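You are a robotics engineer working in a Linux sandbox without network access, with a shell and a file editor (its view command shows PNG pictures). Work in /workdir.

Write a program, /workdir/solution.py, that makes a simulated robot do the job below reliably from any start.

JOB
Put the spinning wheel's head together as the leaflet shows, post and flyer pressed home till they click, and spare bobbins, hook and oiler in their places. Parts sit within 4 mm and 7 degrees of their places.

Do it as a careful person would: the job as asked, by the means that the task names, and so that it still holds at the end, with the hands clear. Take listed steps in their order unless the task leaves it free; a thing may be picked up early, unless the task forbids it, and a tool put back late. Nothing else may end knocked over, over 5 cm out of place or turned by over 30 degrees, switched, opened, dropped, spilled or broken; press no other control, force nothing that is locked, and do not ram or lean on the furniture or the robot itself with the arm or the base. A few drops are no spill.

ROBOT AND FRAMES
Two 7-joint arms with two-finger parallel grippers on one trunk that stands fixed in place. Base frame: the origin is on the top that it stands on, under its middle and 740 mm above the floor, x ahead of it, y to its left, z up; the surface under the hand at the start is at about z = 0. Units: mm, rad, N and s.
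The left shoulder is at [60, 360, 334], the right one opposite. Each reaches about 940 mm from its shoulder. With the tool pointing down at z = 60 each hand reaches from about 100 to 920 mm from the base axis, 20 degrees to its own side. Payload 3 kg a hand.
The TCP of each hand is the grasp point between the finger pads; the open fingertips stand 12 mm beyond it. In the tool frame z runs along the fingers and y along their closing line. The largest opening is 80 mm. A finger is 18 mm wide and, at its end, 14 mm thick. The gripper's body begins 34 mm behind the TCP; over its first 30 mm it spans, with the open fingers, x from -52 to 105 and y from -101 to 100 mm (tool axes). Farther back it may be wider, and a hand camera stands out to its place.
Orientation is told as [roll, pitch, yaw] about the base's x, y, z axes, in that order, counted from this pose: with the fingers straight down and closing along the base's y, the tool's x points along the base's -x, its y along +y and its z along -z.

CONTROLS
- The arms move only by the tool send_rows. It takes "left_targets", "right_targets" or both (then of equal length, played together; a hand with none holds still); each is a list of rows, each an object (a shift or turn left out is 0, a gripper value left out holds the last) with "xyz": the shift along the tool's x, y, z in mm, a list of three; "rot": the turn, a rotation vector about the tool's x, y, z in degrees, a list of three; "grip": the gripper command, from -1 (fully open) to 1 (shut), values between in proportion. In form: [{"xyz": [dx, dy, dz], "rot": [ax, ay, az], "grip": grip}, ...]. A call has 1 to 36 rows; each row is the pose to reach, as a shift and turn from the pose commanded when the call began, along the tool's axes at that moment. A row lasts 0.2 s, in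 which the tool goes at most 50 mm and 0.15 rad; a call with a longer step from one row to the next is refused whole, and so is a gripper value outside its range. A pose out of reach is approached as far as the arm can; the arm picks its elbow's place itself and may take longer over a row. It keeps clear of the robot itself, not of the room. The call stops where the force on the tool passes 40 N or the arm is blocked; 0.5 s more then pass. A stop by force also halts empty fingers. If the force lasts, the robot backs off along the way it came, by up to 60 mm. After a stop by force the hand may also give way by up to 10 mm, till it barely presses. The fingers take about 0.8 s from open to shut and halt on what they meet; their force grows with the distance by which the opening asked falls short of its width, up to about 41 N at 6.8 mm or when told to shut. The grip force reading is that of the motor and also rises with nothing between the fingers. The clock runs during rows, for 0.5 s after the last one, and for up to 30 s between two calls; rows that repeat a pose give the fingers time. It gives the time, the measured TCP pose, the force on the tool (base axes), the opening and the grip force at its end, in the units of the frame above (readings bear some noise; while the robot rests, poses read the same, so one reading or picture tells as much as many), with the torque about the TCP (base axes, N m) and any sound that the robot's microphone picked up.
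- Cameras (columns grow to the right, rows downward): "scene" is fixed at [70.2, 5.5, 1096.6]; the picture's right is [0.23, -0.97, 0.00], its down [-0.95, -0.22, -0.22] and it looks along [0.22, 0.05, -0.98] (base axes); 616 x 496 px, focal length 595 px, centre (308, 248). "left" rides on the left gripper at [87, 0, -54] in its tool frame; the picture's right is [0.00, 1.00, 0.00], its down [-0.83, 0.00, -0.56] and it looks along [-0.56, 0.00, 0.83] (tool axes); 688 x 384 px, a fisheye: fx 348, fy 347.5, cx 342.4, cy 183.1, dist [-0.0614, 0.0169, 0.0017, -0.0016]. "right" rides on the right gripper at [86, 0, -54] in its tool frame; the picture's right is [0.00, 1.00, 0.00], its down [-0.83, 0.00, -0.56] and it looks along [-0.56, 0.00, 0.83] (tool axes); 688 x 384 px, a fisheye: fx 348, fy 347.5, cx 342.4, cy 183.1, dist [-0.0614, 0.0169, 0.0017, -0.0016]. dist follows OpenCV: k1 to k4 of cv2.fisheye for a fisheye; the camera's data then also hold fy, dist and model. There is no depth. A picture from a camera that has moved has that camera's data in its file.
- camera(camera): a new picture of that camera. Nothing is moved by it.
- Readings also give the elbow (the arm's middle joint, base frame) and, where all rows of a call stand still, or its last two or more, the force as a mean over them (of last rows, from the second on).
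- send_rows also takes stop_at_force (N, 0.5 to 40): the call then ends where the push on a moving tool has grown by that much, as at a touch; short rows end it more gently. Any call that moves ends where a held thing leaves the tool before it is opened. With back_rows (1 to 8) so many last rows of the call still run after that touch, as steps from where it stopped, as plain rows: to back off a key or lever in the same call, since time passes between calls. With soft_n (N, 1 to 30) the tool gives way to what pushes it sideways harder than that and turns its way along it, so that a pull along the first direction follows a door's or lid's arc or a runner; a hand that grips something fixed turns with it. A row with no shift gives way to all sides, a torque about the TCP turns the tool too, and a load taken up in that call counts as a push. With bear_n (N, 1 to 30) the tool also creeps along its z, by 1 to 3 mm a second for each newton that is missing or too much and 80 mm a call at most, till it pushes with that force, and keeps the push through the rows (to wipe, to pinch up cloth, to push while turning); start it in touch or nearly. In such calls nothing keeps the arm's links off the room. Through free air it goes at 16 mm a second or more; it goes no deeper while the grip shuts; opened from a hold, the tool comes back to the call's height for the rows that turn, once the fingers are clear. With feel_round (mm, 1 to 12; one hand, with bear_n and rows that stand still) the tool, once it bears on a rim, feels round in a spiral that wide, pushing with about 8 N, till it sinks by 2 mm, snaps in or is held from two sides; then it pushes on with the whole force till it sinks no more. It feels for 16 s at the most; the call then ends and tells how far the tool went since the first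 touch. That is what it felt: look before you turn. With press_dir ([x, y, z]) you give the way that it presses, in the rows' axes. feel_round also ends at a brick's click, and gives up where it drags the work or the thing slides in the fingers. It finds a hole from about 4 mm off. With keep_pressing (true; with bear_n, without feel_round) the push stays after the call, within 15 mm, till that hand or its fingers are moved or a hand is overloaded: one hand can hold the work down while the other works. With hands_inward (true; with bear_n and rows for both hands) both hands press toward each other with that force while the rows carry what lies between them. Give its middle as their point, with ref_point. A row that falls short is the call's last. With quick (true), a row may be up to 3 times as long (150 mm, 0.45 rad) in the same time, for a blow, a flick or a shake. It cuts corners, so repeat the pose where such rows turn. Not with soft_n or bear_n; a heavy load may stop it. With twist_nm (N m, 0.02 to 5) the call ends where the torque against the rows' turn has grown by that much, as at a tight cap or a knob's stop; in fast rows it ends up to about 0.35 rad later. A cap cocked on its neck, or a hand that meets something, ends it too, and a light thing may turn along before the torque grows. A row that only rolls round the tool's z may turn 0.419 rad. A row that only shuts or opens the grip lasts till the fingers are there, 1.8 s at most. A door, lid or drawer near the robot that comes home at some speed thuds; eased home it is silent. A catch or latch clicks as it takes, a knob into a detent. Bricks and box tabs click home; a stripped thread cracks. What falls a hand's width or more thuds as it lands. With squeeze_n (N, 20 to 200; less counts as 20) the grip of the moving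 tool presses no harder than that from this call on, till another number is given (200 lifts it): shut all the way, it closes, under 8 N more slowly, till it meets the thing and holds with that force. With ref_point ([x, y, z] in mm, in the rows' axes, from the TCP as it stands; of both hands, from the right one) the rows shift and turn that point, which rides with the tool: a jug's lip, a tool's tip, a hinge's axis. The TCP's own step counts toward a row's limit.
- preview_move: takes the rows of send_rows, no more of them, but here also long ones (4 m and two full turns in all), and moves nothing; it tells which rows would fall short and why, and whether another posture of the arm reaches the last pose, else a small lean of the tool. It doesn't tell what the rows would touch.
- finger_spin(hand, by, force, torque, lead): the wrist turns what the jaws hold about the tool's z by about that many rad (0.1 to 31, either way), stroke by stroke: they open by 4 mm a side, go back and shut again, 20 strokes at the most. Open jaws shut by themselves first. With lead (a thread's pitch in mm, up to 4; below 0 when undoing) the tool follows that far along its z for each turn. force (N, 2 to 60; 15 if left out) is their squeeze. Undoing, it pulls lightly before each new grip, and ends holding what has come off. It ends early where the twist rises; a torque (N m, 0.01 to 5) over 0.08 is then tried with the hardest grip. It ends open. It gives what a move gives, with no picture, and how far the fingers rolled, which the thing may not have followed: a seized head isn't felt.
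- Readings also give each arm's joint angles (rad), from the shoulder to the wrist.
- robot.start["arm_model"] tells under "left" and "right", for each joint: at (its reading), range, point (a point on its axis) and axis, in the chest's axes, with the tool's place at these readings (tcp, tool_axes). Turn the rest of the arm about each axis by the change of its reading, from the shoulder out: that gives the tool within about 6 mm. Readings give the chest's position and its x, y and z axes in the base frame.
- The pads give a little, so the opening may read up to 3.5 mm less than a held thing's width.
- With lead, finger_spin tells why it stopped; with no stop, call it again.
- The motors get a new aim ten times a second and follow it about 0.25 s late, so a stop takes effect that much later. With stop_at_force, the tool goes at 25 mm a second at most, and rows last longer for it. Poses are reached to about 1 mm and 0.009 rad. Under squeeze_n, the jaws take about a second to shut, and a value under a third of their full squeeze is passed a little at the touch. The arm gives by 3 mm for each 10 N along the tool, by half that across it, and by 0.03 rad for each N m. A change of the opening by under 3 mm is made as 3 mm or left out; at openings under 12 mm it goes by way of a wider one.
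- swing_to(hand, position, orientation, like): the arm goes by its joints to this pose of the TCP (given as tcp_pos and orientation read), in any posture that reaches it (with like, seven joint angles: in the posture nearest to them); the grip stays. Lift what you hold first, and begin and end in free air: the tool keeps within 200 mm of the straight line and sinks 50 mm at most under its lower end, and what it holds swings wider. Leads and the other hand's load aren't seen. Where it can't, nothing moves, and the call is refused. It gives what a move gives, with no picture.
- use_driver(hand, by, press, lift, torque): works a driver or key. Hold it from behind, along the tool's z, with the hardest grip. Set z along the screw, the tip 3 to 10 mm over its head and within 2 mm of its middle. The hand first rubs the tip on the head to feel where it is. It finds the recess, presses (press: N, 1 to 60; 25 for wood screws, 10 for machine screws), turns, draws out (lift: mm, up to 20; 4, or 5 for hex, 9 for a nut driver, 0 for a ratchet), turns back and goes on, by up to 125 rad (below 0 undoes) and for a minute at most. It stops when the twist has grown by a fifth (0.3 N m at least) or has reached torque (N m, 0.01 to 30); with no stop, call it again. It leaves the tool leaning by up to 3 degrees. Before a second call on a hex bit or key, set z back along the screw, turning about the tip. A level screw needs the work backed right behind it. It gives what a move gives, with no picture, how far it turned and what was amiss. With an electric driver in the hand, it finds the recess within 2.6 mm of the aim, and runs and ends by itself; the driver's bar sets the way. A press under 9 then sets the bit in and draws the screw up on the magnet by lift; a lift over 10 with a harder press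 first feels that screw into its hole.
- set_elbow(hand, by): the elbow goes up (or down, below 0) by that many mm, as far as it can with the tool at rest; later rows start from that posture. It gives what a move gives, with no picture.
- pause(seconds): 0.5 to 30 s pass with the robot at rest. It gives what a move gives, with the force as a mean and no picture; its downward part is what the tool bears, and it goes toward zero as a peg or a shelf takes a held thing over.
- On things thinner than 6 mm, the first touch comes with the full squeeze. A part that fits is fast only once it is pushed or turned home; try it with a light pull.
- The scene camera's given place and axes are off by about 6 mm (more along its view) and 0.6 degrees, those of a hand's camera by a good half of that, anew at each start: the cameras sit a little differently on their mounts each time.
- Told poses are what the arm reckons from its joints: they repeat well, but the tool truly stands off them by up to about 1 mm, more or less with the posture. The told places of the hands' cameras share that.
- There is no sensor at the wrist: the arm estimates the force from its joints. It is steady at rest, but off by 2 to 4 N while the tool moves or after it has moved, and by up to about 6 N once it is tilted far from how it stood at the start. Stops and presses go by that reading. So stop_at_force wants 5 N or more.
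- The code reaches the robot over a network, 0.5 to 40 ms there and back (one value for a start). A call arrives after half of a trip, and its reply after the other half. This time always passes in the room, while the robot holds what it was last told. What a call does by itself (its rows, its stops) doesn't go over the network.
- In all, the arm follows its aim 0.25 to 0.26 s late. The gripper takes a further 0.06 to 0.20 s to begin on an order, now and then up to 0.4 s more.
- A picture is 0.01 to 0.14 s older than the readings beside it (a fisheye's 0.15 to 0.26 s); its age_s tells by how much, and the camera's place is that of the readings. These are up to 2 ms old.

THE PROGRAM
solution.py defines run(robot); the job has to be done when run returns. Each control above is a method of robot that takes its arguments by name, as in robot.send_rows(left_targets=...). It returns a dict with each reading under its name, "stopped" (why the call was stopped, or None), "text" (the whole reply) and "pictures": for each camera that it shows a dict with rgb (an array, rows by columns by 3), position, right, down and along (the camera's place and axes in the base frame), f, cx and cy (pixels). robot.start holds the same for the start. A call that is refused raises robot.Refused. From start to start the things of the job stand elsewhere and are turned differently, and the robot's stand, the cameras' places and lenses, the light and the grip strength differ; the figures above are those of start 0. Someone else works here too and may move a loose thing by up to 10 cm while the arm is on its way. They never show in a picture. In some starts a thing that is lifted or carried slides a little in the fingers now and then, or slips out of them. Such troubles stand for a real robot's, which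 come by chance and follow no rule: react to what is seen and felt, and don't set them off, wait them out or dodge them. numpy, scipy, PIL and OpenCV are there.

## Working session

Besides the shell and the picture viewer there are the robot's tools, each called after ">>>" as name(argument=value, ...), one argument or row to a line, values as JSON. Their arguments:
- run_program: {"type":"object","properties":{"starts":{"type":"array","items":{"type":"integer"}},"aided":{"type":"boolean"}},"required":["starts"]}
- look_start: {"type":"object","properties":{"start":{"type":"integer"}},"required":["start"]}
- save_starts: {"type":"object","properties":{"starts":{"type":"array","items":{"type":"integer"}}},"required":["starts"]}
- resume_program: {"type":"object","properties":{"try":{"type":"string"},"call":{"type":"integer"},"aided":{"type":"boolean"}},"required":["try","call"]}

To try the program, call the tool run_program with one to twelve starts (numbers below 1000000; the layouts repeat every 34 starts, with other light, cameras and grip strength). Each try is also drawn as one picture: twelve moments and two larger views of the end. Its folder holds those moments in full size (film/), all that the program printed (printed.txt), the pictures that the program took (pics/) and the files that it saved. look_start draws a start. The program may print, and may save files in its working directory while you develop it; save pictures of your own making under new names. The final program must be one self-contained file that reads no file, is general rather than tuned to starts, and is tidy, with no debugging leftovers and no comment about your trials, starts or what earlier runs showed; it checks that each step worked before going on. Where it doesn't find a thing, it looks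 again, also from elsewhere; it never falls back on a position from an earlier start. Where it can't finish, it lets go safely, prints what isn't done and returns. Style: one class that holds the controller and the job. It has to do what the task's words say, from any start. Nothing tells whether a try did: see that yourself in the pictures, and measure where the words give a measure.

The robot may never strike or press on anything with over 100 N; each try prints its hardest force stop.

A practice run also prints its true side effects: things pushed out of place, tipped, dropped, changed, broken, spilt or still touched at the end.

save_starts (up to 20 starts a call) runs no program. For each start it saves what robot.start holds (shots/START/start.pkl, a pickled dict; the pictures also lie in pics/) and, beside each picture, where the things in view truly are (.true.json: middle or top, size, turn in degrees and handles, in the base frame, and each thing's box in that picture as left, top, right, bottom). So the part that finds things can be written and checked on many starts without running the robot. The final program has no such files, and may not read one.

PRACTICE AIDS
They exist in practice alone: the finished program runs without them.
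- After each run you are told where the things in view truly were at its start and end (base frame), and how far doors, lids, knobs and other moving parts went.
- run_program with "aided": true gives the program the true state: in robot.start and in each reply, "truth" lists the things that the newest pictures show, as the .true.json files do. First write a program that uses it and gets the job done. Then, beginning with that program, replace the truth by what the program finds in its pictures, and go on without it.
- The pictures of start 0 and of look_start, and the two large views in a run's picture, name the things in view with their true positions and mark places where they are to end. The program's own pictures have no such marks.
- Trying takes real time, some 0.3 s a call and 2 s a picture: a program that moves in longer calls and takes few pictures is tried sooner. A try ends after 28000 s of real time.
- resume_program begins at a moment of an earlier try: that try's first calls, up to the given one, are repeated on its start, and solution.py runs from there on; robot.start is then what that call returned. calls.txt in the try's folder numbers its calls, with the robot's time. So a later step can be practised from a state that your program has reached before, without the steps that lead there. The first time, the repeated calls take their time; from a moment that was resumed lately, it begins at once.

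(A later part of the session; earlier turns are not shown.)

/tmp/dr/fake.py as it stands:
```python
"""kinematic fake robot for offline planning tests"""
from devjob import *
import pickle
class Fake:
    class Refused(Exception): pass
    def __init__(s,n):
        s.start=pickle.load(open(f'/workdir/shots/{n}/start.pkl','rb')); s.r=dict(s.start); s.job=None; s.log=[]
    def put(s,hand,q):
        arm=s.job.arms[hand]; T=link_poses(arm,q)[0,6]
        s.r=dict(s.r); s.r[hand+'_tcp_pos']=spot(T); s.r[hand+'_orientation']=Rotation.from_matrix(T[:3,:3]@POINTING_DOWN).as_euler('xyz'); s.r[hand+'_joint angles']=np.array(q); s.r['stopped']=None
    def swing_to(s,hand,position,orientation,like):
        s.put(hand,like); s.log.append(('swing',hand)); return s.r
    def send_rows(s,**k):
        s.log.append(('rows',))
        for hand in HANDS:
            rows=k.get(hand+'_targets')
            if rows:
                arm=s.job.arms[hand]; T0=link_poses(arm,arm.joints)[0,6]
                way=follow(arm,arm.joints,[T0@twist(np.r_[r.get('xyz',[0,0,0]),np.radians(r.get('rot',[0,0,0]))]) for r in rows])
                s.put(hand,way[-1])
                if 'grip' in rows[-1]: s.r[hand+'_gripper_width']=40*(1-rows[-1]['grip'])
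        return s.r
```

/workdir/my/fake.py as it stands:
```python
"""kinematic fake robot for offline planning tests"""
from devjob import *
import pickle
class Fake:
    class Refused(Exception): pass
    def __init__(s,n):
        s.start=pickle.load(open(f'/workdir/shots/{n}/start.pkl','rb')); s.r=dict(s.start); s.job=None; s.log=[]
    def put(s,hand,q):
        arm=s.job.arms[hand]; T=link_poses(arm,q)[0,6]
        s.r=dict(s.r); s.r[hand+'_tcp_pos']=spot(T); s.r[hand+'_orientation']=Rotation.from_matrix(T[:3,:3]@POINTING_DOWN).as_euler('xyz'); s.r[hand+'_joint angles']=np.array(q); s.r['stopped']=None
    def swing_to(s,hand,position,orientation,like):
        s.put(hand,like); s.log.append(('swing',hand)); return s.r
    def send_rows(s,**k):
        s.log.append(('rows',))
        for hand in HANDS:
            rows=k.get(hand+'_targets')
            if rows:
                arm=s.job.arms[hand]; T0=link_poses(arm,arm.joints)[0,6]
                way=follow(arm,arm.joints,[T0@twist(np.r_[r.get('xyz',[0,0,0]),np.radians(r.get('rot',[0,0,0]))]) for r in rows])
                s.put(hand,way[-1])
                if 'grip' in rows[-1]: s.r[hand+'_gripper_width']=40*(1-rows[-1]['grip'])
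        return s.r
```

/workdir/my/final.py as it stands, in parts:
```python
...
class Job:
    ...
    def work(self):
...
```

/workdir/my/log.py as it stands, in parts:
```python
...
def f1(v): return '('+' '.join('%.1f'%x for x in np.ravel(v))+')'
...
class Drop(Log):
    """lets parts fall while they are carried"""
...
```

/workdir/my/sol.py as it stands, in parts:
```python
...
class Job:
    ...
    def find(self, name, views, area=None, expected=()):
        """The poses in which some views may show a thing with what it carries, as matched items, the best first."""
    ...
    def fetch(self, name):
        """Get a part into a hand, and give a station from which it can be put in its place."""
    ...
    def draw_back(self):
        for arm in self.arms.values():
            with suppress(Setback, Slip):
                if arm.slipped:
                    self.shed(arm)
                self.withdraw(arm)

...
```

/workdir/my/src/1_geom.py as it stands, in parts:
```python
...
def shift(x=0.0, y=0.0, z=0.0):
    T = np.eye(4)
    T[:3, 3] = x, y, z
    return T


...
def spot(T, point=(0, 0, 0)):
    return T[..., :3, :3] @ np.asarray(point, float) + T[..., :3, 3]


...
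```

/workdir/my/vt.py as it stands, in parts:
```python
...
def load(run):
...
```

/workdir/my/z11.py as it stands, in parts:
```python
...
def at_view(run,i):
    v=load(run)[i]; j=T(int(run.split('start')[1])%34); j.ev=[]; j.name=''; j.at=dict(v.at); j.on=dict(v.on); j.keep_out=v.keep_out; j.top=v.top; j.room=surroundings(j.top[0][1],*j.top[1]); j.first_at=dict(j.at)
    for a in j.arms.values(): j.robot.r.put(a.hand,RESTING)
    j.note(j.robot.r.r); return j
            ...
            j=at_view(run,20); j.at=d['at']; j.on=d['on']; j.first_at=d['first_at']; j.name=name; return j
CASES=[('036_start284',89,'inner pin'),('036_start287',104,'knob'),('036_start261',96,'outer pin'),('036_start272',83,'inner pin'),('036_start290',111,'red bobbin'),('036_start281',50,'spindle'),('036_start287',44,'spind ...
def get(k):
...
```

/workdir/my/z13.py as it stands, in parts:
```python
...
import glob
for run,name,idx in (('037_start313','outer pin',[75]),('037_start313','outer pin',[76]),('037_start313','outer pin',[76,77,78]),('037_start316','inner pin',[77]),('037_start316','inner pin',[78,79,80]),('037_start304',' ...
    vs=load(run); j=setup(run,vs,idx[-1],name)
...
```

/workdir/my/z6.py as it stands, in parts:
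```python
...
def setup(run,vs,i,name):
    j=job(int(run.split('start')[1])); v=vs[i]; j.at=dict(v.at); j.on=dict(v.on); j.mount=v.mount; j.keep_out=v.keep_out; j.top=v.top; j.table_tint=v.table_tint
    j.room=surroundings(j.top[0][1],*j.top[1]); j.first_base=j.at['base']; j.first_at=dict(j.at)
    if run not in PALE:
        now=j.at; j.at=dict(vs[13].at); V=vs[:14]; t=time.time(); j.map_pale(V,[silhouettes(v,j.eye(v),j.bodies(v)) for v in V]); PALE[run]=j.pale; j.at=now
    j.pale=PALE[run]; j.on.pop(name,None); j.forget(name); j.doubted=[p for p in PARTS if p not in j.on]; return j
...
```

```bash
cd /workdir/my; export OMP_NUM_THREADS=1 OPENBLAS_NUM_THREADS=1; cat b7.py; cat z9.py; cat z8.py; (python3 bench.py 0/1 '037' > bench_037.txt 2>&1 &)
```

```text
from z11 import *
for k in map(int,sys.argv[1].split(',')):
    j,name=get(k); j.at[name]=settled(MODELS[name],j.at[name],j.ground([name])) if 'pin' in name else j.at[name]
    P=j.at[name]; t=time.process_time(); r='FAIL'; G=j.grasps(name)
    print(k,name,f1(spot(P)),'tilt %d'%angle(P[:3,2],Z),'grasps',[(a.hand[0],[h.pose is x.pose for x in PARTS[name].holds].index(True)) for c,a,h in G],flush=True)
    for j.setbacks in range(3):
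        try: j.fetch(name); r='ok'; break
        except Setback as e: j.ev.append('!'+str(e)[:18]); j.draw_back()
    print('   ',r,*j.ev,'%.0fs'%(time.process_time()-t),flush=True)
from z8 import *
def plot(j,name,R=170,k=1.6):
    c=spot(j.at[name]); S=int(2*R*k); im=np.full((S,S,3),230,np.uint8)
    L=[(np.eye(4),s,'x') for s in STAND+j.keep_out]+[(T,s,n) for n,T in j.at.items() for s in MODELS[n].solids]
    for T,s,n in sorted(L,key=lambda l:spot(l[0]@l[1].pose)[2]):
        ring=np.vstack([p for p,_ in perimeter(s.half,s.round,0,s.half[:2].max()/4)]); P=carry(T@s.pose,np.vstack([ring+z*s.half[2]*Z for z in(-1,1)]))
        h=cv2.convexHull((np.c_[c[1]-P[:,1],c[0]-P[:,0]]*k+S/2).astype(np.int32)); g=int(min(P[:,2].max(),200))
        cv2.fillConvexPoly(im,h,(0,0,255) if n==name else (200-g,200-g//2,200-g)); cv2.polylines(im,[h],True,(0,0,0))
    return im
if __name__=='__main__':
    ims=[]
    for seed in map(int,sys.argv[1].split(',')):
        j,n,name=case(seed); ims.append(plot(j,name))
        for i in range(int(sys.argv[2])):
            print(seed,'room %.1f'%j.finger_room(name),len(j.grasps(name)),f1(spot(j.at[name])))
            try: j.shove(name)
            except Setback as e: print(e)
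        ims.append(plot(j,name))
    cv2.imwrite('v.png',np.vstack([np.hstack(ims[0::2]),np.hstack(ims[1::2])]))
"""random falls, dry: z8.py seed0 seed1"""
from dry import *
import dry; dry.V=len(sys.argv)>3
class T(Dry):
    def locate(s,name,views=()):
        if name in PARTS: s.at[name]=settled(MODELS[name],s.at[name],s.ground([name]))
    def say(s,*a):
        super().say(*a) if dry.V else None
        if a[0] in('SHOVE','DRAG','SET_DOWN','TAKE'): s.ev.append(a[0][:2].lower()+(':'+a[1] if a[0]=='TAKE' and a[1]!=s.name else ''))
    def keep_state(s,*a,**k): pass
def case(seed):
    rng=np.random.default_rng(seed); n=int(rng.integers(34)); name=list(PARTS)[seed%12]
    j=T(n); j.ev=[]; j.name=name; j.skip_to(name); src=spot(j.at[name]); j.on.pop(name,None); j.forget(name); m=MODELS[name]; b=fill(m.solids,4)
    while True:
        u=rng.random(); p=src+(u>.5)*rng.random()*(spot(j.place_of(name))-src)+rng.normal(0,45,3)
        tilt,roll=RESTS[name][rng.integers(len(RESTS[name]))] if rng.random()<.3 else RESTS[name][-1]
        P=settled(m,shift(*p[:2])@turn(Z,rng.uniform(0,360))@resting(m,tilt,roll),j.ground([name]))
        if clearance(j.obstacles(),carry(P[None],b[:,:3]),b[:,3])[0]>-1 and 20<p[0]: break
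    j.at[name]=P; return j,n,name
if __name__=='__main__':
  for seed in range(int(sys.argv[1]),int(sys.argv[2])):
    j,n,name=case(seed); P=j.at[name]; t=time.process_time(); r='FAIL'
    for j.setbacks in range(4):
        try: j.fetch(name); r='ok'; break
        except Setback as e: j.ev.append('!'+str(e)[:18]); j.draw_back()
    if r!='ok' or len(j.ev)>1: print(seed,n,name,f1(spot(P)),'tilt %d'%angle(P[:3,2],Z),r,*j.ev,'%.0fs'%(time.process_time()-t),flush=True)
```

```bash
cd /workdir/my; export OMP_NUM_THREADS=1 OPENBLAS_NUM_THREADS=1; cat > z14.py <<'EOF'
from z11 import *
import z6
run,name='037_start313','outer pin'; vs=load(run); k=z6.setup(run,vs,75,name); P=k.find(name,[vs[75]])[0].pose
for dx in (0,4,7):
    j=at_view(run,75); j.name=name; j.at[name]=shift(dx)@P; t=time.process_time(); r='FAIL'
    for j.setbacks in range(3):
        try: j.fetch(name); r='ok'; break
        except Setback as e: j.ev.append('!'+str(e)[:18]); j.draw_back()
    print(dx,f1(spot(P)),r,j.cramped,*j.ev,'%.0fs'%(time.process_time()-t),flush=True)
EOF
python3 z14.py
```

```text
0 (500.2 47.1 4.0) ok True sh ta 25s
4 (500.2 47.1 4.0) ok True sh ta 25s
7 (500.2 47.1 4.0) ok True sh sh ta 50s
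```

```bash
cd /workdir/my; sleep 200; cat bench_037.txt; cat /workdir/solution.py; python3 dry.py 3,17
```

```text
301 spindle       v23  *0.41 e6/---- |  -- ----/0.15 |  -- ----/0.18 76s
301 empty bobbin  v53  *0.38 e1/---- | *0.30 e1/---- | *0.34 e1/---- 49s
301 knob          v71   0.20 e5/0.26 | *0.41 e0/---- | *0.44 e0/0.24 30s
301 outer pin     v82   -- ----/0.18 |  -- ----/0.13 |  -- ----/0.19 13s
304 post          v18   -- ----/0.13 | *0.42 e1/0.23 | *0.48 e1/0.16 61s
304 inner pin     v50  *0.42 e1/---- | *0.37 e4/0.14 | *0.41 e2/0.14 8s
304 oiler         v73   -- ----/---- |  -- ----/---- |  -- ----/---- 37s
307 spindle       v22  *0.45 e1/0.20 | *0.41 e1/---- | *0.47 e1/0.15 30s
import sys; sys.path.insert(0,'/workdir/my')
from log import *
def run(robot):
    Drop(robot).work()
== 3
 114 304 >>> The head is put together.
    3 {'swing': 93, 'snap': 59, 'rows': 152} cpu 113
Still running in the background as job /tmp/bash_jobs.1000/133b590951a2 (pid 20921).
```

```bash
cd /workdir/runs; grep -E -A4 'LOCATE (outer pin|spindle)' 037_start301/log.txt | cut -c1-150; top -bn1 | head -12
```

```text
  285 #105 v22   LOCATE spindle
  288 #107 v23    find spindle 1 0.38 raised (262.1 303.4 46.5) err(0.6 -0.5 -1.0) tilt 87 0.34 0.25 0.14 19s
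  309 #109 v24    find spindle 1 0.34 raised (262.5 303.3 47.2) err(1.0 -0.6 0.0) tilt 87 0.23 0.19 0.13 11s
  326 #111 v25    find spindle 2 0.36 raised (262.5 303.9 48.1) err(1.2 0.1 1.0) tilt 87 0.35 0.13 15s
  326 #111 v25   TAKE spindle right hold 17 False (0.0 0.0 75.0) (1.0 0.0 0.0) 8 94
--
 1163 #470 v81   LOCATE outer pin
 1167 #472 v82    find outer pin 1 0.46 raised (408.9 169.2 64.5) err(-0.1 -0.8 -0.5) tilt 0 0.32 0.26 0.26 1s
 1173 #474 v83    find outer pin 1 0.39 raised (406.8 171.7 63.5) err(-2.2 1.7 -1.5) tilt 0  0s
 1178 #476 v84    find outer pin 2 0.38 raised (407.7 172.2 63.7) err(-1.3 2.2 -1.3) tilt 0  1s
 1178 #476 v84   TAKE outer pin right hold 0 False (0.0 0.0 48.0) (0.0 0.0 -1.0) 8 0.0
top - 06:20:28 up 18:22,  0 users,  load average: 1.25, 1.60, 1.52
Tasks: 80 total, 2 running, 78 sleep, 0 d-sleep, 0 stopped, 0 zombie
%Cpu(s): 50.0 us,  2.4 sy,  0.0 ni, 42.9 id,  2.4 wa,  0.0 hi,  0.0 si,  2.4 st 
MiB Mem :   3984.7 total,   2996.7 free,    699.5 used,    527.5 buff/cache     
MiB Swap:      0.0 total,      0.0 free,      0.0 used.   3285.2 avail Mem 

  PID USER      PR  NI    VIRT    RES    SHR S  %CPU  %MEM     TIME+ COMMAND
20890 agent     20   0  812732 424628  63168 R  96.3  10.4  13:15.93 python3.13
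20947 agent     20   0    8484   5580   3328 R   4.8   0.1   0:00.01 top
    1 root      10 -10   69464  16084  10128 S   0.0   0.4   4:38.84 process_a+
    2 root      20   0       0      0      0 S   0.0   0.0   0:00.02 kthreadd
    3 root      20   0       0      0      0 S   0.0   0.0   0:00.00 pool_work+
```

```bash
cd /workdir/my; pkill -f bench.py; cat /tmp/bash_jobs.1000/133b590951a2/stdout | tail -4; tail -8 bench_037.txt; cat > /workdir/solution.py <<'EOF'
import sys; sys.path.insert(0,'/workdir/my')
from log import *
def run(robot):
    Drop(robot,2,3900).work()
EOF
```

```text
    3 {'swing': 93, 'snap': 59, 'rows': 152} cpu 113
== 17
 382 356 >>> The head is put together.
    17 {'swing': 121, 'snap': 61, 'rows': 174} cpu 268
310 oiler         v102 *0.31 e1/---- | *0.29 e1/---- | *0.33 e1/---- 28s
313 spindle       v24  *0.39 e1/0.26 | *0.59 e2/---- | *0.55 e1/0.13 40s
313 empty bobbin  v45   -- ----/---- |  -- ----/0.13 |  -- ----/---- 40s
313 knob          v65  *0.45 e2/0.15 | *0.50 e1/---- | *0.54 e1/0.13 21s
313 outer pin     v75  *0.36 e8/0.22 |  -- ----/0.17 | *0.36 e8/0.22 13s
313 hook          v86  *0.56 e1/0.40 | *0.60 e2/0.37 | *0.55 e2/0.36 7s
316 post          v18  *0.48 e0/---- | *0.50 e1/---- | *0.51 e1/---- 45s
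316 washer        v40  *0.53 e0/---- | *0.41 e0/---- | *0.51 e1/---- 8s
```

>>> run_program(
  starts=[341,342,345,348,351,354,357,360,366,371],
  aided=true,
)

```text
start 341: the program ran to its end; ended at 1507 s after 543 calls; force stops 0; side effects: none; picture: runs/038_start341/film.png
truly, at the start (base frame, mm): spinning head base middle [185.0, -92.0, 15.0], turned 78.0 degrees; whorl spindle middle [264.0, 194.0, 47.0], turned -12.0 degrees; leather washer middle [288.0, -323.0, 25.0], turned 168.0 degrees; empty bobbin middle [269.0, -419.0, 46.0], turned 168.0 degrees; tension knob middle [190.0, 332.0, 20.0], turned -63.0 degrees; blue threading hook middle [334.0, 270.0, 61.0], turned -90.0 degrees; yellow oiler middle [107.0, 125.0, 40.0], turned 20.0 degrees; steel bobbin pin middle [409.0, 120.0, 65.0], turned -90.0 degrees; red wool bobbin middle [324.0, -489.0, 63.0], turned -102.0 degrees; steel bobbin pin middle [409.0, 195.0, 65.0], turned -90.0 degrees; green wool bobbin middle [397.0, -505.0, 63.0], turned -102.0 degrees; bearing post middle [396.0, -20.0, 18.0], turned -177.0 degrees; wooden flyer middle [370.0, -390.0, 38.0], turned 75.0 degrees; spinning head leaflet middle [604.0, -16.0, 133.0], turned -90.0 degrees; bobbin board middle [336.0, -420.0, 18.0], turned -102.0 degrees; red chime candle middle [359.0, -660.0, 51.0], turned -90.0 degrees
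truly, at the end (base frame, mm): spinning head base middle [191.0, -61.0, 15.0], turned 81.0 degrees; whorl spindle middle [228.0, -85.0, 124.0], turned 172.0 degrees; empty bobbin middle [232.0, -61.0, 123.0], turned 172.0 degrees; tension knob middle [10.0, -251.0, 11.0], turned -84.0 degrees; blue threading hook middle [334.0, 270.0, 61.0], turned -90.0 degrees; yellow oiler middle [107.0, 125.0, 40.0], turned 20.0 degrees; steel bobbin pin middle [409.0, 120.0, 65.0], turned -90.0 degrees; red wool bobbin middle [441.0, -38.0, 43.0], turned 170.0 degrees; steel bobbin pin middle [409.0, 195.0, 65.0], turned -90.0 degrees; green wool bobbin middle [459.0, -220.0, 43.0], turned -125.0 degrees; bearing post middle [222.0, -126.0, 82.0], turned 82.0 degrees; wooden flyer middle [236.0, -36.0, 123.0], turned -108.0 degrees; red chime candle middle [359.0, -780.0, 51.0], turned -90.0 degrees; red chime candle middle [359.0, -840.0, 51.0], turned -90.0 degrees; red chime candle middle [359.0, -720.0, 51.0], turned -90.0 degrees; brass candle cup middle [279.0, -780.0, 28.0], turned -90.0 degrees
292 Setback with the spindle: the spindle slipped out of the fingers.
373 Setback with the spindle: the spindle has shifted in the fingers.
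483 Setback with the spindle: the spindle had moved.
690 Setback with the empty bobbin: the empty bobbin slipped out of the fingers.
903 Setback with the knob: the knob slipped out of the fingers.
1476 Setback with the knob: the knob had moved.
1476 Setback with the knob: no hand can take the knob.
1476 Setback with the knob: no hand can take the knob.
1476 Setback with the knob: no hand can take the knob.
1476 Setback with the knob: no hand can take the knob.
1476 Setback with the knob: dev: given up.
1476 Setback with the knob: dev: given up.
1476 Setback with the knob: dev: given up.
1476 Setback with the knob: dev: given up.
FAILED knob
real 3935 cpu 738 {'swing_to': (251, 1185), 'camera': (126, 253), 'send_rows': (166, 610)} 502692 kB
TIME UP inner pin

start 342: the program ran to its end; ended at 1491 s after 461 calls; force stops 2, the hardest at 42 N; side effects: none; picture: runs/038_start342/film.png
truly, at the start (base frame, mm): spinning head base middle [337.0, 36.0, 15.0], turned -94.0 degrees; whorl spindle middle [274.0, 379.0, 47.0], turned -22.0 degrees; leather washer middle [202.0, -215.0, 25.0], turned -170.0 degrees; empty bobbin middle [220.0, -311.0, 46.0], turned -170.0 degrees; tension knob middle [123.0, 226.0, 20.0], turned 0.0 degrees; blue threading hook middle [355.0, 443.0, 61.0], turned -99.0 degrees; yellow oiler middle [460.0, 85.0, 40.0], turned 178.0 degrees; steel bobbin pin middle [405.0, 282.0, 65.0], turned -99.0 degrees; red wool bobbin middle [297.0, -356.0, 63.0], turned -80.0 degrees; steel bobbin pin middle [417.0, 356.0, 65.0], turned -99.0 degrees; green wool bobbin middle [371.0, -343.0, 63.0], turned -80.0 degrees; bearing post middle [133.0, 52.0, 18.0], turned 63.0 degrees; wooden flyer middle [304.0, -246.0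, 38.0], turned 98.0 degrees; spinning head leaflet middle [608.0, 58.0, 133.0], turned -92.0 degrees; red chime candle middle [359.0, -510.0, 51.0], turned -90.0 degrees; bobbin board middle [283.0, -287.0, 18.0], turned -80.0 degrees
truly, at the end (base frame, mm): spinning head base middle [335.0, 37.0, 15.0], turned -94.0 degrees; whorl spindle middle [273.0, 379.0, 47.0], turned -10.0 degrees; leather washer middle [202.0, -215.0, 25.0], turned -170.0 degrees; empty bobbin middle [220.0, -311.0, 46.0], turned -170.0 degrees; tension knob middle [123.0, 226.0, 20.0], turned 0.0 degrees; blue threading hook middle [355.0, 443.0, 61.0], turned -99.0 degrees; yellow oiler middle [495.0, 32.0, 12.0], turned -2.0 degrees; steel bobbin pin middle [371.0, -71.0, 65.0], turned -50.0 degrees; red wool bobbin middle [152.0, -484.0, 26.0], turned 103.0 degrees; steel bobbin pin middle [378.0, 9.0, 65.0], turned 13.0 degrees; green wool bobbin middle [371.0, -71.0, 73.0], turned -64.0 degrees; bearing post middle [297.0, 29.0, 48.0], turned 118.0 degrees; wooden flyer middle [304.0, -246.0, 38.0], turned 98.0 degrees; spinning head leaflet middle [609.0, 58.0, 133.0], turned -92.0 degrees; red chime candle middle [359.0, -690.0, 51.0], turned -90.0 degrees; brass candle cup middle [279.0, -690.0, 28.0], turned -90.0 degrees
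251 Setback with the post: the post slipped out of the fingers.
621 Setback with the post: the post is not to be found.
621 Setback with the post: dev: given up.
621 Setback with the post: dev: given up.
621 Setback with the post: dev: given up.
621 Setback with the post: dev: given up.
621 Setback with the post: dev: given up.
621 Setback with the post: dev: given up.
621 Setback with the post: dev: given up.
621 Setback with the post: dev: given up.
FAILED post
653 Setback with the inner pin: the inner pin slipped out of the fingers.
716 Setback with the inner pin: the right arm was stopped on its way.
750 Setback with the inner pin: the right arm was stopped on its way.
850 Setback with the red bobbin: the red bobbin slipped out of the fingers.
1007 Setback with the red bobbin: no hand can take the red bobbin.
1085 Setback with the red bobbin: no hand can take the red bobbin.
1085 Setback with the red bobbin: no hand can take the red bobbin.
1329 Setback with the red bobbin: there is no way to bring the red bobbin to its place.
1367 Setback with the red bobbin: the right hand was stopped as it drew back.
1367 Setback with the red bobbin: dev: given up.
1367 Setback with the red bobbin: dev: given up.
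1367 Setback with the red bobbin: dev: given up.
1367 Setback with the red bobbin: dev: given up.
FAILED red bobbin
1431 Setback with the oiler: the oiler slipped out of the fingers.
real 3901 cpu 843 {'swing_to': (268, 1206), 'camera': (85, 185), 'send_rows': (108, 342)} 543844 kB
TIME UP oiler

start 345: the program ran to its end; ended at 1450 s after 529 calls; force stops 0; side effects: none; picture: runs/038_start345/film.png
truly, at the start (base frame, mm): spinning head base middle [281.0, -82.0, 15.0], turned 179.0 degrees; whorl spindle middle [203.0, 128.0, 47.0], turned -10.0 degrees; leather washer middle [272.0, -394.0, 25.0], turned 178.0 degrees; empty bobbin middle [270.0, -491.0, 46.0], turned 178.0 degrees; tension knob middle [232.0, 294.0, 20.0], turned -43.0 degrees; blue threading hook middle [271.0, 206.0, 61.0], turned -88.0 degrees; yellow oiler middle [482.0, 224.0, 40.0], turned 175.0 degrees; steel bobbin pin middle [351.0, 59.0, 65.0], turned -88.0 degrees; red wool bobbin middle [336.0, -551.0, 63.0], turned -92.0 degrees; steel bobbin pin middle [348.0, 134.0, 65.0], turned -88.0 degrees; green wool bobbin middle [411.0, -553.0, 63.0], turned -92.0 degrees; bearing post middle [358.0, -283.0, 18.0], turned -16.0 degrees; wooden flyer middle [365.0, -445.0, 38.0], turned 85.0 degrees; bobbin board middle [336.0, -481.0, 18.0], turned -92.0 degrees; spinning head leaflet middle [557.0, -133.0, 133.0], turned -91.0 degrees; red chime candle middle [359.0, -710.0, 51.0], turned -90.0 degrees
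truly, at the end (base frame, mm): spinning head base middle [248.0, -112.0, 15.0], turned -159.0 degrees; whorl spindle middle [251.0, -68.0, 124.0], turned 105.0 degrees; leather washer middle [268.0, -62.0, 124.0], turned 108.0 degrees; empty bobbin middle [608.0, -797.0, 26.0], turned 170.0 degrees; tension knob middle [290.0, -54.0, 160.0], turned -136.0 degrees; blue threading hook middle [311.0, 192.0, 61.0], turned -88.0 degrees; yellow oiler middle [482.0, 224.0, 40.0], turned 175.0 degrees; steel bobbin pin middle [241.0, -241.0, 22.0], turned 31.0 degrees; red wool bobbin middle [336.0, -551.0, 63.0], turned -92.0 degrees; steel bobbin pin middle [240.0, -163.0, 65.0], turned -85.0 degrees; green wool bobbin middle [226.0, -78.0, 123.0], turned -69.0 degrees; bearing post middle [290.0, -54.0, 82.0], turned -159.0 degrees; wooden flyer middle [204.0, -86.0, 123.0], turned -37.0 degrees; spinning head leaflet middle [557.0, -133.0, 133.0], turned -91.0 degrees; bobbin board middle [336.0, -481.0, 18.0], turned -92.0 degrees; red chime candle middle [359.0, -770.0, 51.0], turned -90.0 degrees
390 Setback with the spindle: the spindle slipped out of the fingers.
660 Setback with the empty bobbin: the empty bobbin slipped out of the fingers.
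1207 Setback with the knob: the knob slipped out of the fingers.
1259 Setback with the knob: the fingers did not close on the knob.
1447 Setback with the outer pin: the outer pin slipped out of the fingers.
real 3902 cpu 705 {'swing_to': (196, 992), 'camera': (117, 256), 'send_rows': (216, 720)} 466636 kB
TIME UP outer pin

start 348: the program ran to its end; ended at 1245 s after 611 calls; force stops 0; side effects: none; picture: runs/038_start348/film.png
truly, at the start (base frame, mm): spinning head base middle [248.0, 240.0, 15.0], turned -85.0 degrees; whorl spindle middle [264.0, 522.0, 47.0], turned -13.0 degrees; leather washer middle [145.0, -43.0, 25.0], turned -148.0 degrees; empty bobbin middle [198.0, -125.0, 46.0], turned -148.0 degrees; tension knob middle [124.0, 499.0, 20.0], turned -92.0 degrees; blue threading hook middle [335.0, 597.0, 61.0], turned -91.0 degrees; yellow oiler middle [359.0, 694.0, 40.0], turned -83.0 degrees; steel bobbin pin middle [407.0, 445.0, 65.0], turned -91.0 degrees; red wool bobbin middle [286.0, -139.0, 63.0], turned -58.0 degrees; steel bobbin pin middle [409.0, 520.0, 65.0], turned -91.0 degrees; green wool bobbin middle [350.0, -99.0, 63.0], turned -58.0 degrees; bearing post middle [601.0, 565.0, 18.0], turned -99.0 degrees; wooden flyer middle [251.0, -34.0, 38.0], turned 121.0 degrees; chimes leaflet middle [598.0, -650.0, 133.0], turned -90.0 degrees; spindle parts board middle [331.0, 522.0, 25.0], turned -91.0 degrees; red chime candle middle [359.0, -370.0, 51.0], turned -90.0 degrees
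truly, at the end (base frame, mm): spinning head base middle [247.0, 233.0, 15.0], turned -85.0 degrees; whorl spindle middle [206.0, 248.0, 124.0], turned -174.0 degrees; leather washer middle [204.0, 268.0, 124.0], turned -175.0 degrees; empty bobbin middle [209.0, 223.0, 123.0], turned 112.0 degrees; tension knob middle [202.0, 289.0, 160.0], turned -172.0 degrees; blue threading hook middle [286.0, 296.0, 61.0], turned -85.0 degrees; yellow oiler middle [281.0, 351.0, 46.0], turned -116.0 degrees; steel bobbin pin middle [301.0, 132.0, 65.0], turned -117.0 degrees; red wool bobbin middle [293.0, 212.0, 73.0], turned -113.0 degrees; steel bobbin pin middle [422.0, 328.0, 4.0], turned -117.0 degrees; green wool bobbin middle [301.0, 131.0, 73.0], turned -160.0 degrees; bearing post middle [202.0, 289.0, 82.0], turned -84.0 degrees; wooden flyer middle [211.0, 198.0, 123.0], turned 100.0 degrees; brass vane wheel middle [374.0, -970.0, 65.0], turned -90.0 degrees; steel bell bracket middle [259.0, -850.0, 39.0], turned -90.0 degrees; spinning head leaflet middle [585.0, 176.0, 133.0], turned -84.0 degrees
201 Setback with the post: the post slipped out of the fingers.
439 Setback with the washer: the washer slipped out of the fingers.
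651 Setback with the flyer: the flyer slipped out of the fingers.
865 Setback with the knob: the knob did not find its way in.
986 Setback with the red bobbin: the red bobbin slipped out of the fingers.
1131 Setback with the oiler: the oiler slipped out of the fingers.
1239 The head is put together.
SCORE ['spin (-1.5 0.5 -2.0)', 'wash (0.9 0.2 -2.0)', 'empt (1.2 1.3 -3.0)', 'flye (-0.3 1.1 -3.0)', 'inne (80.3 -0.0 -0.0)'] base moved 7 t 1245
real 3201 cpu 421 {'swing_to': (209, 715), 'camera': (114, 224), 'send_rows': (288, 864)} 369496 kB

start 351: the program ran to its end; ended at 1614 s after 596 calls; force stops 0; side effects: none; picture: runs/038_start351/film.png
truly, at the start (base frame, mm): spinning head base middle [302.0, 131.0, 15.0], turned 22.0 degrees; whorl spindle middle [261.0, 438.0, 47.0], turned -12.0 degrees; empty bobbin middle [182.0, -143.0, 46.0], turned 159.0 degrees; tension knob middle [183.0, 415.0, 20.0], turned 174.0 degrees; blue threading hook middle [331.0, 514.0, 61.0], turned -90.0 degrees; yellow oiler middle [484.0, 323.0, 40.0], turned 38.0 degrees; steel bobbin pin middle [406.0, 364.0, 65.0], turned -90.0 degrees; red wool bobbin middle [225.0, -221.0, 63.0], turned -111.0 degrees; steel bobbin pin middle [406.0, 439.0, 65.0], turned -90.0 degrees; green wool bobbin middle [295.0, -248.0, 63.0], turned -111.0 degrees; bearing post middle [466.0, 560.0, 18.0], turned -99.0 degrees; spinning head leaflet middle [607.0, 71.0, 133.0], turned -88.0 degrees; spindle parts board middle [328.0, 439.0, 25.0], turned -90.0 degrees
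truly, at the end (base frame, mm): spinning head base middle [312.0, 160.0, 15.0], turned 42.0 degrees; whorl spindle middle [535.0, 284.0, 19.0], turned 65.0 degrees; leather washer middle [215.0, -51.0, 25.0], turned 159.0 degrees; empty bobbin middle [182.0, -143.0, 46.0], turned 159.0 degrees; tension knob middle [294.0, 90.0, 160.0], turned -117.0 degrees; blue threading hook middle [238.0, 153.0, 61.0], turned -179.0 degrees; yellow oiler middle [196.0, 115.0, 46.0], turned -39.0 degrees; steel bobbin pin middle [360.0, 263.0, 65.0], turned -169.0 degrees; red wool bobbin middle [301.0, 210.0, 73.0], turned -108.0 degrees; steel bobbin pin middle [301.0, 210.0, 65.0], turned -77.0 degrees; green wool bobbin middle [360.0, 263.0, 73.0], turned 50.0 degrees; bearing post middle [294.0, 90.0, 82.0], turned 42.0 degrees; wooden flyer middle [286.0, -130.0, 38.0], turned 65.0 degrees; spinning head leaflet middle [622.0, 74.0, 133.0], turned -88.0 degrees; blue chime base middle [314.0, -750.0, 19.0], turned -90.0 degrees; steel bell bracket middle [259.0, -950.0, 39.0], turned -90.0 degrees
312 Setback with the spindle: the spindle slipped out of the fingers.
486 Setback with the spindle: the spindle is not to be found.
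486 Setback with the spindle: dev: given up.
486 Setback with the spindle: dev: given up.
486 Setback with the spindle: dev: given up.
486 Setback with the spindle: dev: given up.
486 Setback with the spindle: dev: given up.
486 Setback with the spindle: dev: given up.
486 Setback with the spindle: dev: given up.
486 Setback with the spindle: dev: given up.
FAILED spindle
539 Setback with the knob: the knob slipped out of the fingers.
693 Setback with the outer pin: the outer pin slipped out of the fingers.
821 Setback with the green bobbin: the green bobbin slipped out of the fingers.
963 Setback with the hook: the hook slipped out of the fingers.
1110 Setback with the hook: there is no way to bring the hook to its place.
1333 Setback with the hook: there is no way to bring the hook to its place.
1516 Setback with the hook: there is no way to bring the hook to its place.
1608 Not done: spindle, washer, empty bobbin, flyer.
SCORE ['spin (265.7 -17.1 -107.0) tilt 100', 'wash (-173.8 -51.9 -101.0)', 'empt (-304.9 -98.2 -80.0)', 'flye (-245.4 -158.1 -88.0)'] base moved 30 t 1614
real 3856 cpu 655 {'swing_to': (286, 1187), 'camera': (120, 251), 'send_rows': (190, 603)} 547804 kB

start 354: the program ran to its end; ended at 1523 s after 637 calls; force stops 0; side effects: none; picture: runs/038_start354/film.png
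truly, at the start (base frame, mm): spinning head base middle [265.0, -90.0, 15.0], turned -22.0 degrees; whorl spindle middle [264.0, 244.0, 47.0], turned -12.0 degrees; leather washer middle [297.0, -282.0, 25.0], turned 168.0 degrees; empty bobbin middle [279.0, -378.0, 46.0], turned 168.0 degrees; tension knob middle [303.0, 447.0, 20.0], turned 124.0 degrees; blue threading hook middle [334.0, 320.0, 61.0], turned -90.0 degrees; yellow oiler middle [507.0, 372.0, 40.0], turned -102.0 degrees; steel bobbin pin middle [409.0, 170.0, 65.0], turned -90.0 degrees; red wool bobbin middle [334.0, -448.0, 63.0], turned -102.0 degrees; steel bobbin pin middle [409.0, 245.0, 65.0], turned -90.0 degrees; green wool bobbin middle [407.0, -463.0, 63.0], turned -102.0 degrees; bearing post middle [155.0, 129.0, 18.0], turned 160.0 degrees; wooden flyer middle [380.0, -348.0, 38.0], turned 76.0 degrees; spinning head leaflet middle [599.0, -175.0, 133.0], turned -88.0 degrees; bobbin board middle [345.0, -379.0, 18.0], turned -102.0 degrees; spindle parts board middle [331.0, 245.0, 25.0], turned -90.0 degrees
truly, at the end (base frame, mm): spinning head base middle [311.0, -88.0, 15.0], turned 0.0 degrees; whorl spindle middle [293.0, -128.0, 124.0], turned -91.0 degrees; leather washer middle [272.0, -128.0, 124.0], turned -91.0 degrees; empty bobbin middle [317.0, -128.0, 123.0], turned -90.0 degrees; tension knob middle [251.0, -129.0, 160.0], turned 97.0 degrees; blue threading hook middle [338.0, 344.0, 61.0], turned -92.0 degrees; yellow oiler middle [54.0, -21.0, 12.0], turned -14.0 degrees; steel bobbin pin middle [415.0, -43.0, 65.0], turned -90.0 degrees; red wool bobbin middle [336.0, -42.0, 73.0], turned 41.0 degrees; steel bobbin pin middle [336.0, -42.0, 65.0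], turned 11.0 degrees; green wool bobbin middle [415.0, -42.0, 73.0], turned -75.0 degrees; bearing post middle [251.0, -128.0, 82.0], turned 0.0 degrees; wooden flyer middle [343.0, -128.0, 123.0], turned -33.0 degrees; red chime candle middle [359.0, -790.0, 51.0], turned -90.0 degrees; red chime candle middle [359.0, -730.0, 51.0], turned -90.0 degrees; brass candle cup middle [279.0, -790.0, 28.0], turned -90.0 degrees
202 Setback with the post: the post slipped out of the fingers.
423 Setback with the washer: the washer slipped out of the fingers.
474 Setback with the washer: the washer has shifted in the fingers.
706 Setback with the empty bobbin: the empty bobbin stuck on its way in.
792 Setback with the flyer: the flyer slipped out of the fingers.
1104 Setback with the inner pin: the inner pin slipped out of the fingers.
1304 Setback with the red bobbin: the red bobbin slipped out of the fingers.
1452 Setback with the oiler: the oiler slipped out of the fingers.
real 3919 cpu 644 {'swing_to': (267, 1092), 'camera': (119, 245), 'send_rows': (251, 794)} 382628 kB
TIME UP oiler

start 357: the program ran to its end; ended at 1295 s after 435 calls; force stops 0; side effects: none; picture: runs/038_start357/film.png
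truly, at the start (base frame, mm): spinning head base middle [307.0, -151.0, 15.0], turned -85.0 degrees; whorl spindle middle [153.0, 147.0, 47.0], turned -13.0 degrees; leather washer middle [216.0, -350.0, 25.0], turned 171.0 degrees; empty bobbin middle [203.0, -446.0, 46.0], turned 171.0 degrees; tension knob middle [429.0, 0.0, 20.0], turned 155.0 degrees; blue threading hook middle [223.0, 223.0, 61.0], turned -90.0 degrees; yellow oiler middle [474.0, 210.0, 40.0], turned 130.0 degrees; steel bobbin pin middle [297.0, 72.0, 65.0], turned -90.0 degrees; red wool bobbin middle [261.0, -514.0, 63.0], turned -99.0 degrees; steel bobbin pin middle [298.0, 147.0, 65.0], turned -90.0 degrees; green wool bobbin middle [335.0, -525.0, 63.0], turned -99.0 degrees; bearing post middle [123.0, -139.0, 18.0], turned 76.0 degrees; wooden flyer middle [302.0, -412.0, 38.0], turned 78.0 degrees; spinning head leaflet middle [605.0, -252.0, 133.0], turned -95.0 degrees; bobbin board middle [269.0, -444.0, 18.0], turned -99.0 degrees; red chime candle middle [359.0, -710.0, 51.0], turned -90.0 degrees
truly, at the end (base frame, mm): spinning head base middle [298.0, -182.0, 15.0], turned -79.0 degrees; whorl spindle middle [255.0, -172.0, 125.0], turned -169.0 degrees; leather washer middle [223.0, -399.0, 25.0], turned 173.0 degrees; empty bobbin middle [210.0, -496.0, 46.0], turned -7.0 degrees; tension knob middle [248.0, -130.0, 160.0], turned 54.0 degrees; blue threading hook middle [224.0, 223.0, 61.0], turned -90.0 degrees; yellow oiler middle [474.0, 210.0, 40.0], turned 130.0 degrees; steel bobbin pin middle [362.0, -277.0, 65.0], turned -106.0 degrees; red wool bobbin middle [283.0, -530.0, 46.0], turned -104.0 degrees; steel bobbin pin middle [347.0, -197.0, 65.0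], turned -95.0 degrees; green wool bobbin middle [348.0, -570.0, 63.0], turned -97.0 degrees; bearing post middle [248.0, -130.0, 82.0], turned -80.0 degrees; wooden flyer middle [319.0, -455.0, 38.0], turned 77.0 degrees; spinning head leaflet middle [605.0, -252.0, 133.0], turned -95.0 degrees; bobbin board middle [279.0, -492.0, 18.0], turned -97.0 degrees; red chime candle middle [359.0, -710.0, 51.0], turned -90.0 degrees
318 Setback with the spindle: the spindle slipped out of the fingers.
508 Setback with the spindle: the spindle did not stay in its place.
815 Setback with the washer: no hand can take the washer.
815 Setback with the washer: no hand can take the washer.
815 Setback with the washer: no hand can take the washer.
815 Setback with the washer: no hand can take the washer.
815 Setback with the washer: no hand can take the washer.
815 Setback with the washer: no hand can take the washer.
815 Setback with the washer: dev: given up.
815 Setback with the washer: dev: given up.
815 Setback with the washer: dev: given up.
815 Setback with the washer: dev: given up.
FAILED washer
861 Setback with the knob: the knob slipped out of the fingers.
983 Setback with the outer pin: the outer pin slipped out of the fingers.
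1091 Setback with the red bobbin: the red bobbin had moved.
1110 Setback with the red bobbin: the red bobbin slipped out of the fingers.
1262 Setback with the red bobbin: the flyer had moved.
real 3933 cpu 978 {'swing_to': (174, 807), 'camera': (114, 237), 'send_rows': (147, 546)} 410792 kB
TIME UP flyer

start 360: the program ran to its end; ended at 1096 s after 446 calls; force stops 1, the hardest at 40 N; side effects: none; picture: runs/038_start360/film.png
truly, at the start (base frame, mm): spinning head base middle [302.0, 247.0, 15.0], turned -88.0 degrees; whorl spindle middle [193.0, 619.0, 47.0], turned -39.0 degrees; leather washer middle [287.0, 13.0, 25.0], turned -179.0 degrees; empty bobbin middle [290.0, -84.0, 46.0], turned -179.0 degrees; tension knob middle [587.0, 517.0, 20.0], turned 76.0 degrees; blue threading hook middle [290.0, 654.0, 61.0], turned -117.0 degrees; yellow oiler middle [431.0, 493.0, 40.0], turned 24.0 degrees; steel bobbin pin middle [288.0, 487.0, 65.0], turned -117.0 degrees; red wool bobbin middle [359.0, -140.0, 63.0], turned -89.0 degrees; steel bobbin pin middle [323.0, 553.0, 65.0], turned -117.0 degrees; green wool bobbin middle [434.0, -139.0, 63.0], turned -89.0 degrees; bearing post middle [459.0, 330.0, 18.0], turned 73.0 degrees; wooden flyer middle [382.0, -33.0, 38.0], turned 88.0 degrees; spinning head leaflet middle [630.0, 225.0, 133.0], turned -88.0 degrees; spindle parts board middle [254.0, 589.0, 25.0], turned -117.0 degrees; bobbin board middle [355.0, -70.0, 18.0], turned -89.0 degrees
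truly, at the end (base frame, mm): spinning head base middle [302.0, 247.0, 15.0], turned -88.0 degrees; whorl spindle middle [261.0, 264.0, 126.0], turned -178.0 degrees; leather washer middle [5.0, -166.0, 14.0], turned 41.0 degrees; empty bobbin middle [290.0, -84.0, 46.0], turned -179.0 degrees; tension knob middle [260.0, 306.0, 160.0], turned -5.0 degrees; blue threading hook middle [345.0, 309.0, 61.0], turned -164.0 degrees; yellow oiler middle [343.0, 363.0, 46.0], turned -32.0 degrees; steel bobbin pin middle [350.0, 143.0, 65.0], turned -163.0 degrees; red wool bobbin middle [347.0, 222.0, 73.0], turned -57.0 degrees; steel bobbin pin middle [347.0, 223.0, 65.0], turned -178.0 degrees; green wool bobbin middle [350.0, 143.0, 73.0], turned -149.0 degrees; bearing post middle [260.0, 306.0, 82.0], turned -88.0 degrees; wooden flyer middle [383.0, -33.0, 38.0], turned -34.0 degrees; spinning head leaflet middle [630.0, 225.0, 133.0], turned -88.0 degrees; brass vane wheel middle [374.0, -970.0, 65.0], turned -90.0 degrees; steel bell bracket middle [259.0, -850.0, 39.0], turned -90.0 degrees
210 Setback with the post: the post slipped out of the fingers.
414 Setback with the washer: the washer slipped out of the fingers.
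653 Setback with the washer: no hand can take the washer.
653 Setback with the washer: no hand can take the washer.
653 Setback with the washer: no hand can take the washer.
653 Setback with the washer: no hand can take the washer.
653 Setback with the washer: no hand can take the washer.
653 Setback with the washer: dev: given up.
653 Setback with the washer: dev: given up.
653 Setback with the washer: dev: given up.
653 Setback with the washer: dev: given up.
FAILED washer
751 Setback with the inner pin: the inner pin slipped out of the fingers.
857 Setback with the red bobbin: the red bobbin slipped out of the fingers.
1002 Setback with the oiler: the oiler slipped out of the fingers.
1092 Not done: washer, empty bobbin, flyer.
SCORE ['spin (-1.4 -0.4 -0.0)', 'wash (441.9 -271.2 -112.0)', 'empt (324.9 16.5 -80.0)', 'flye (250.7 111.2 -88.0)'] base moved 1 t 1096
real 3026 cpu 548 {'swing_to': (188, 705), 'camera': (110, 221), 'send_rows': (148, 469)} 597372 kB

start 366: the program ran to its end; ended at 1131 s after 475 calls; force stops 0; side effects: none; picture: runs/038_start366/film.png
truly, at the start (base frame, mm): spinning head base middle [297.0, 338.0, 15.0], turned 176.0 degrees; whorl spindle middle [264.0, 644.0, 47.0], turned -12.0 degrees; leather washer middle [152.0, 94.0, 25.0], turned -141.0 degrees; empty bobbin middle [214.0, 19.0, 46.0], turned -141.0 degrees; tension knob middle [529.0, 728.0, 20.0], turned -110.0 degrees; blue threading hook middle [334.0, 720.0, 61.0], turned -90.0 degrees; yellow oiler middle [459.0, 499.0, 40.0], turned -41.0 degrees; steel bobbin pin middle [409.0, 570.0, 65.0], turned -90.0 degrees; red wool bobbin middle [303.0, 17.0, 63.0], turned -51.0 degrees; steel bobbin pin middle [409.0, 645.0, 65.0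], turned -90.0 degrees; green wool bobbin middle [361.0, 64.0, 63.0], turned -51.0 degrees; bearing post middle [92.0, 528.0, 18.0], turned 60.0 degrees; wooden flyer middle [255.0, 116.0, 38.0], turned 126.0 degrees; chimes leaflet middle [598.0, -550.0, 133.0], turned -90.0 degrees; spinning head leaflet middle [611.0, 426.0, 133.0], turned -90.0 degrees; spindle parts board middle [331.0, 645.0, 25.0], turned -90.0 degrees
truly, at the end (base frame, mm): spinning head base middle [337.0, 338.0, 15.0], turned 155.0 degrees; whorl spindle middle [369.0, 367.0, 125.0], turned 66.0 degrees; leather washer middle [89.0, 44.0, 3.0], turned -132.0 degrees; empty bobbin middle [214.0, 19.0, 46.0], turned -141.0 degrees; tension knob middle [408.0, 349.0, 160.0], turned 165.0 degrees; blue threading hook middle [372.0, 272.0, 61.0], turned 170.0 degrees; yellow oiler middle [423.0, 249.0, 46.0], turned -58.0 degrees; steel bobbin pin middle [223.0, 341.0, 65.0], turned -130.0 degrees; red wool bobbin middle [294.0, 308.0, 73.0], turned -79.0 degrees; steel bobbin pin middle [295.0, 307.0, 65.0], turned 128.0 degrees; green wool bobbin middle [222.0, 341.0, 73.0], turned -85.0 degrees; bearing post middle [408.0, 349.0, 82.0], turned -25.0 degrees; wooden flyer middle [255.0, 116.0, 38.0], turned 26.0 degrees; brass vane wheel middle [374.0, -870.0, 65.0], turned -90.0 degrees; spinning head leaflet middle [611.0, 426.0, 133.0], turned -90.0 degrees; steel bell bracket middle [259.0, -750.0, 39.0], turned -90.0 degrees
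258 Setback with the post: the post slipped out of the fingers.
314 Setback with the post: the post had moved.
509 Setback with the washer: the washer slipped out of the fingers.
535 Setback with the washer: no hand can take the washer.
535 Setback with the washer: no hand can take the washer.
535 Setback with the washer: no hand can take the washer.
535 Setback with the washer: no hand can take the washer.
535 Setback with the washer: no hand can take the washer.
535 Setback with the washer: dev: given up.
535 Setback with the washer: dev: given up.
535 Setback with the washer: dev: given up.
535 Setback with the washer: dev: given up.
FAILED washer
623 Setback with the inner pin: the inner pin slipped out of the fingers.
799 Setback with the red bobbin: the red bobbin slipped out of the fingers.
951 Setback with the oiler: the oiler slipped out of the fingers.
1128 Not done: washer, empty bobbin, flyer.
SCORE ['spin (0.3 0.2 -1.0)', 'wash (140.0 411.3 -123.0)', 'empt (-28.8 381.1 -80.0)', 'flye (-51.5 275.9 -88.0)'] base moved 41 t 1131
real 3227 cpu 500 {'swing_to': (187, 761), 'camera': (93, 198), 'send_rows': (195, 649)} 380496 kB

start 371: the program ran to its end; ended at 1285 s after 458 calls; force stops 1, the hardest at 40 N; side effects: sh knob is still touched; picture: runs/038_start371/film.png
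truly, at the start (base frame, mm): spinning head base middle [265.0, 165.0, 15.0], turned -3.0 degrees; whorl spindle middle [258.0, 390.0, 47.0], turned -13.0 degrees; leather washer middle [218.0, -21.0, 25.0], turned 148.0 degrees; empty bobbin middle [167.0, -104.0, 46.0], turned 148.0 degrees; tension knob middle [229.0, 550.0, 20.0], turned -84.0 degrees; blue threading hook middle [329.0, 465.0, 61.0], turned -91.0 degrees; yellow oiler middle [533.0, 376.0, 40.0], turned -9.0 degrees; steel bobbin pin middle [402.0, 314.0, 65.0], turned -91.0 degrees; red wool bobbin middle [194.0, -189.0, 63.0], turned -122.0 degrees; steel bobbin pin middle [403.0, 389.0, 65.0], turned -91.0 degrees; green wool bobbin middle [257.0, -229.0, 63.0], turned -122.0 degrees; bearing post middle [535.0, 553.0, 18.0], turned -61.0 degrees; wooden flyer middle [272.0, -112.0, 38.0], turned 54.0 degrees; spinning head leaflet middle [611.0, 77.0, 133.0], turned -92.0 degrees; spindle parts board middle [325.0, 390.0, 25.0], turned -91.0 degrees
truly, at the end (base frame, mm): spinning head base middle [270.0, 164.0, 15.0], turned -2.0 degrees; whorl spindle middle [248.0, 124.0, 124.0], turned -92.0 degrees; leather washer middle [229.0, 125.0, 124.0], turned -166.0 degrees; empty bobbin middle [274.0, 123.0, 123.0], turned 89.0 degrees; tension knob middle [209.0, 127.0, 177.0], turned 145.0 degrees; yellow oiler middle [533.0, 376.0, 40.0], turned -9.0 degrees; steel bobbin pin middle [404.0, 315.0, 65.0], turned -92.0 degrees; red wool bobbin middle [460.0, -60.0, 43.0], turned -175.0 degrees; steel bobbin pin middle [409.0, 389.0, 65.0], turned -90.0 degrees; green wool bobbin middle [521.0, -219.0, 43.0], turned 64.0 degrees; bearing post middle [208.0, 126.0, 82.0], turned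 -2.0 degrees; wooden flyer middle [298.0, 122.0, 123.0], turned -171.0 degrees; bobbin board middle [229.0, -129.0, 18.0], turned -122.0 degrees; spindle parts board middle [332.0, 390.0, 25.0], turned -91.0 degrees; spinning head leaflet middle [611.0, 77.0, 133.0], turned -92.0 degrees
217 Setback with the post: the post had moved.
302 Setback with the spindle: the spindle slipped out of the fingers.
767 Setback with the empty bobbin: the red bobbin slipped out of the fingers.
989 Setback with the empty bobbin: the empty bobbin slipped out of the fingers.
1192 Setback with the knob: the knob slipped out of the fingers.
real 3901 cpu 865 {'swing_to': (183, 841), 'camera': (94, 195), 'send_rows': (181, 649)} 399296 kB
TIME UP knob
```

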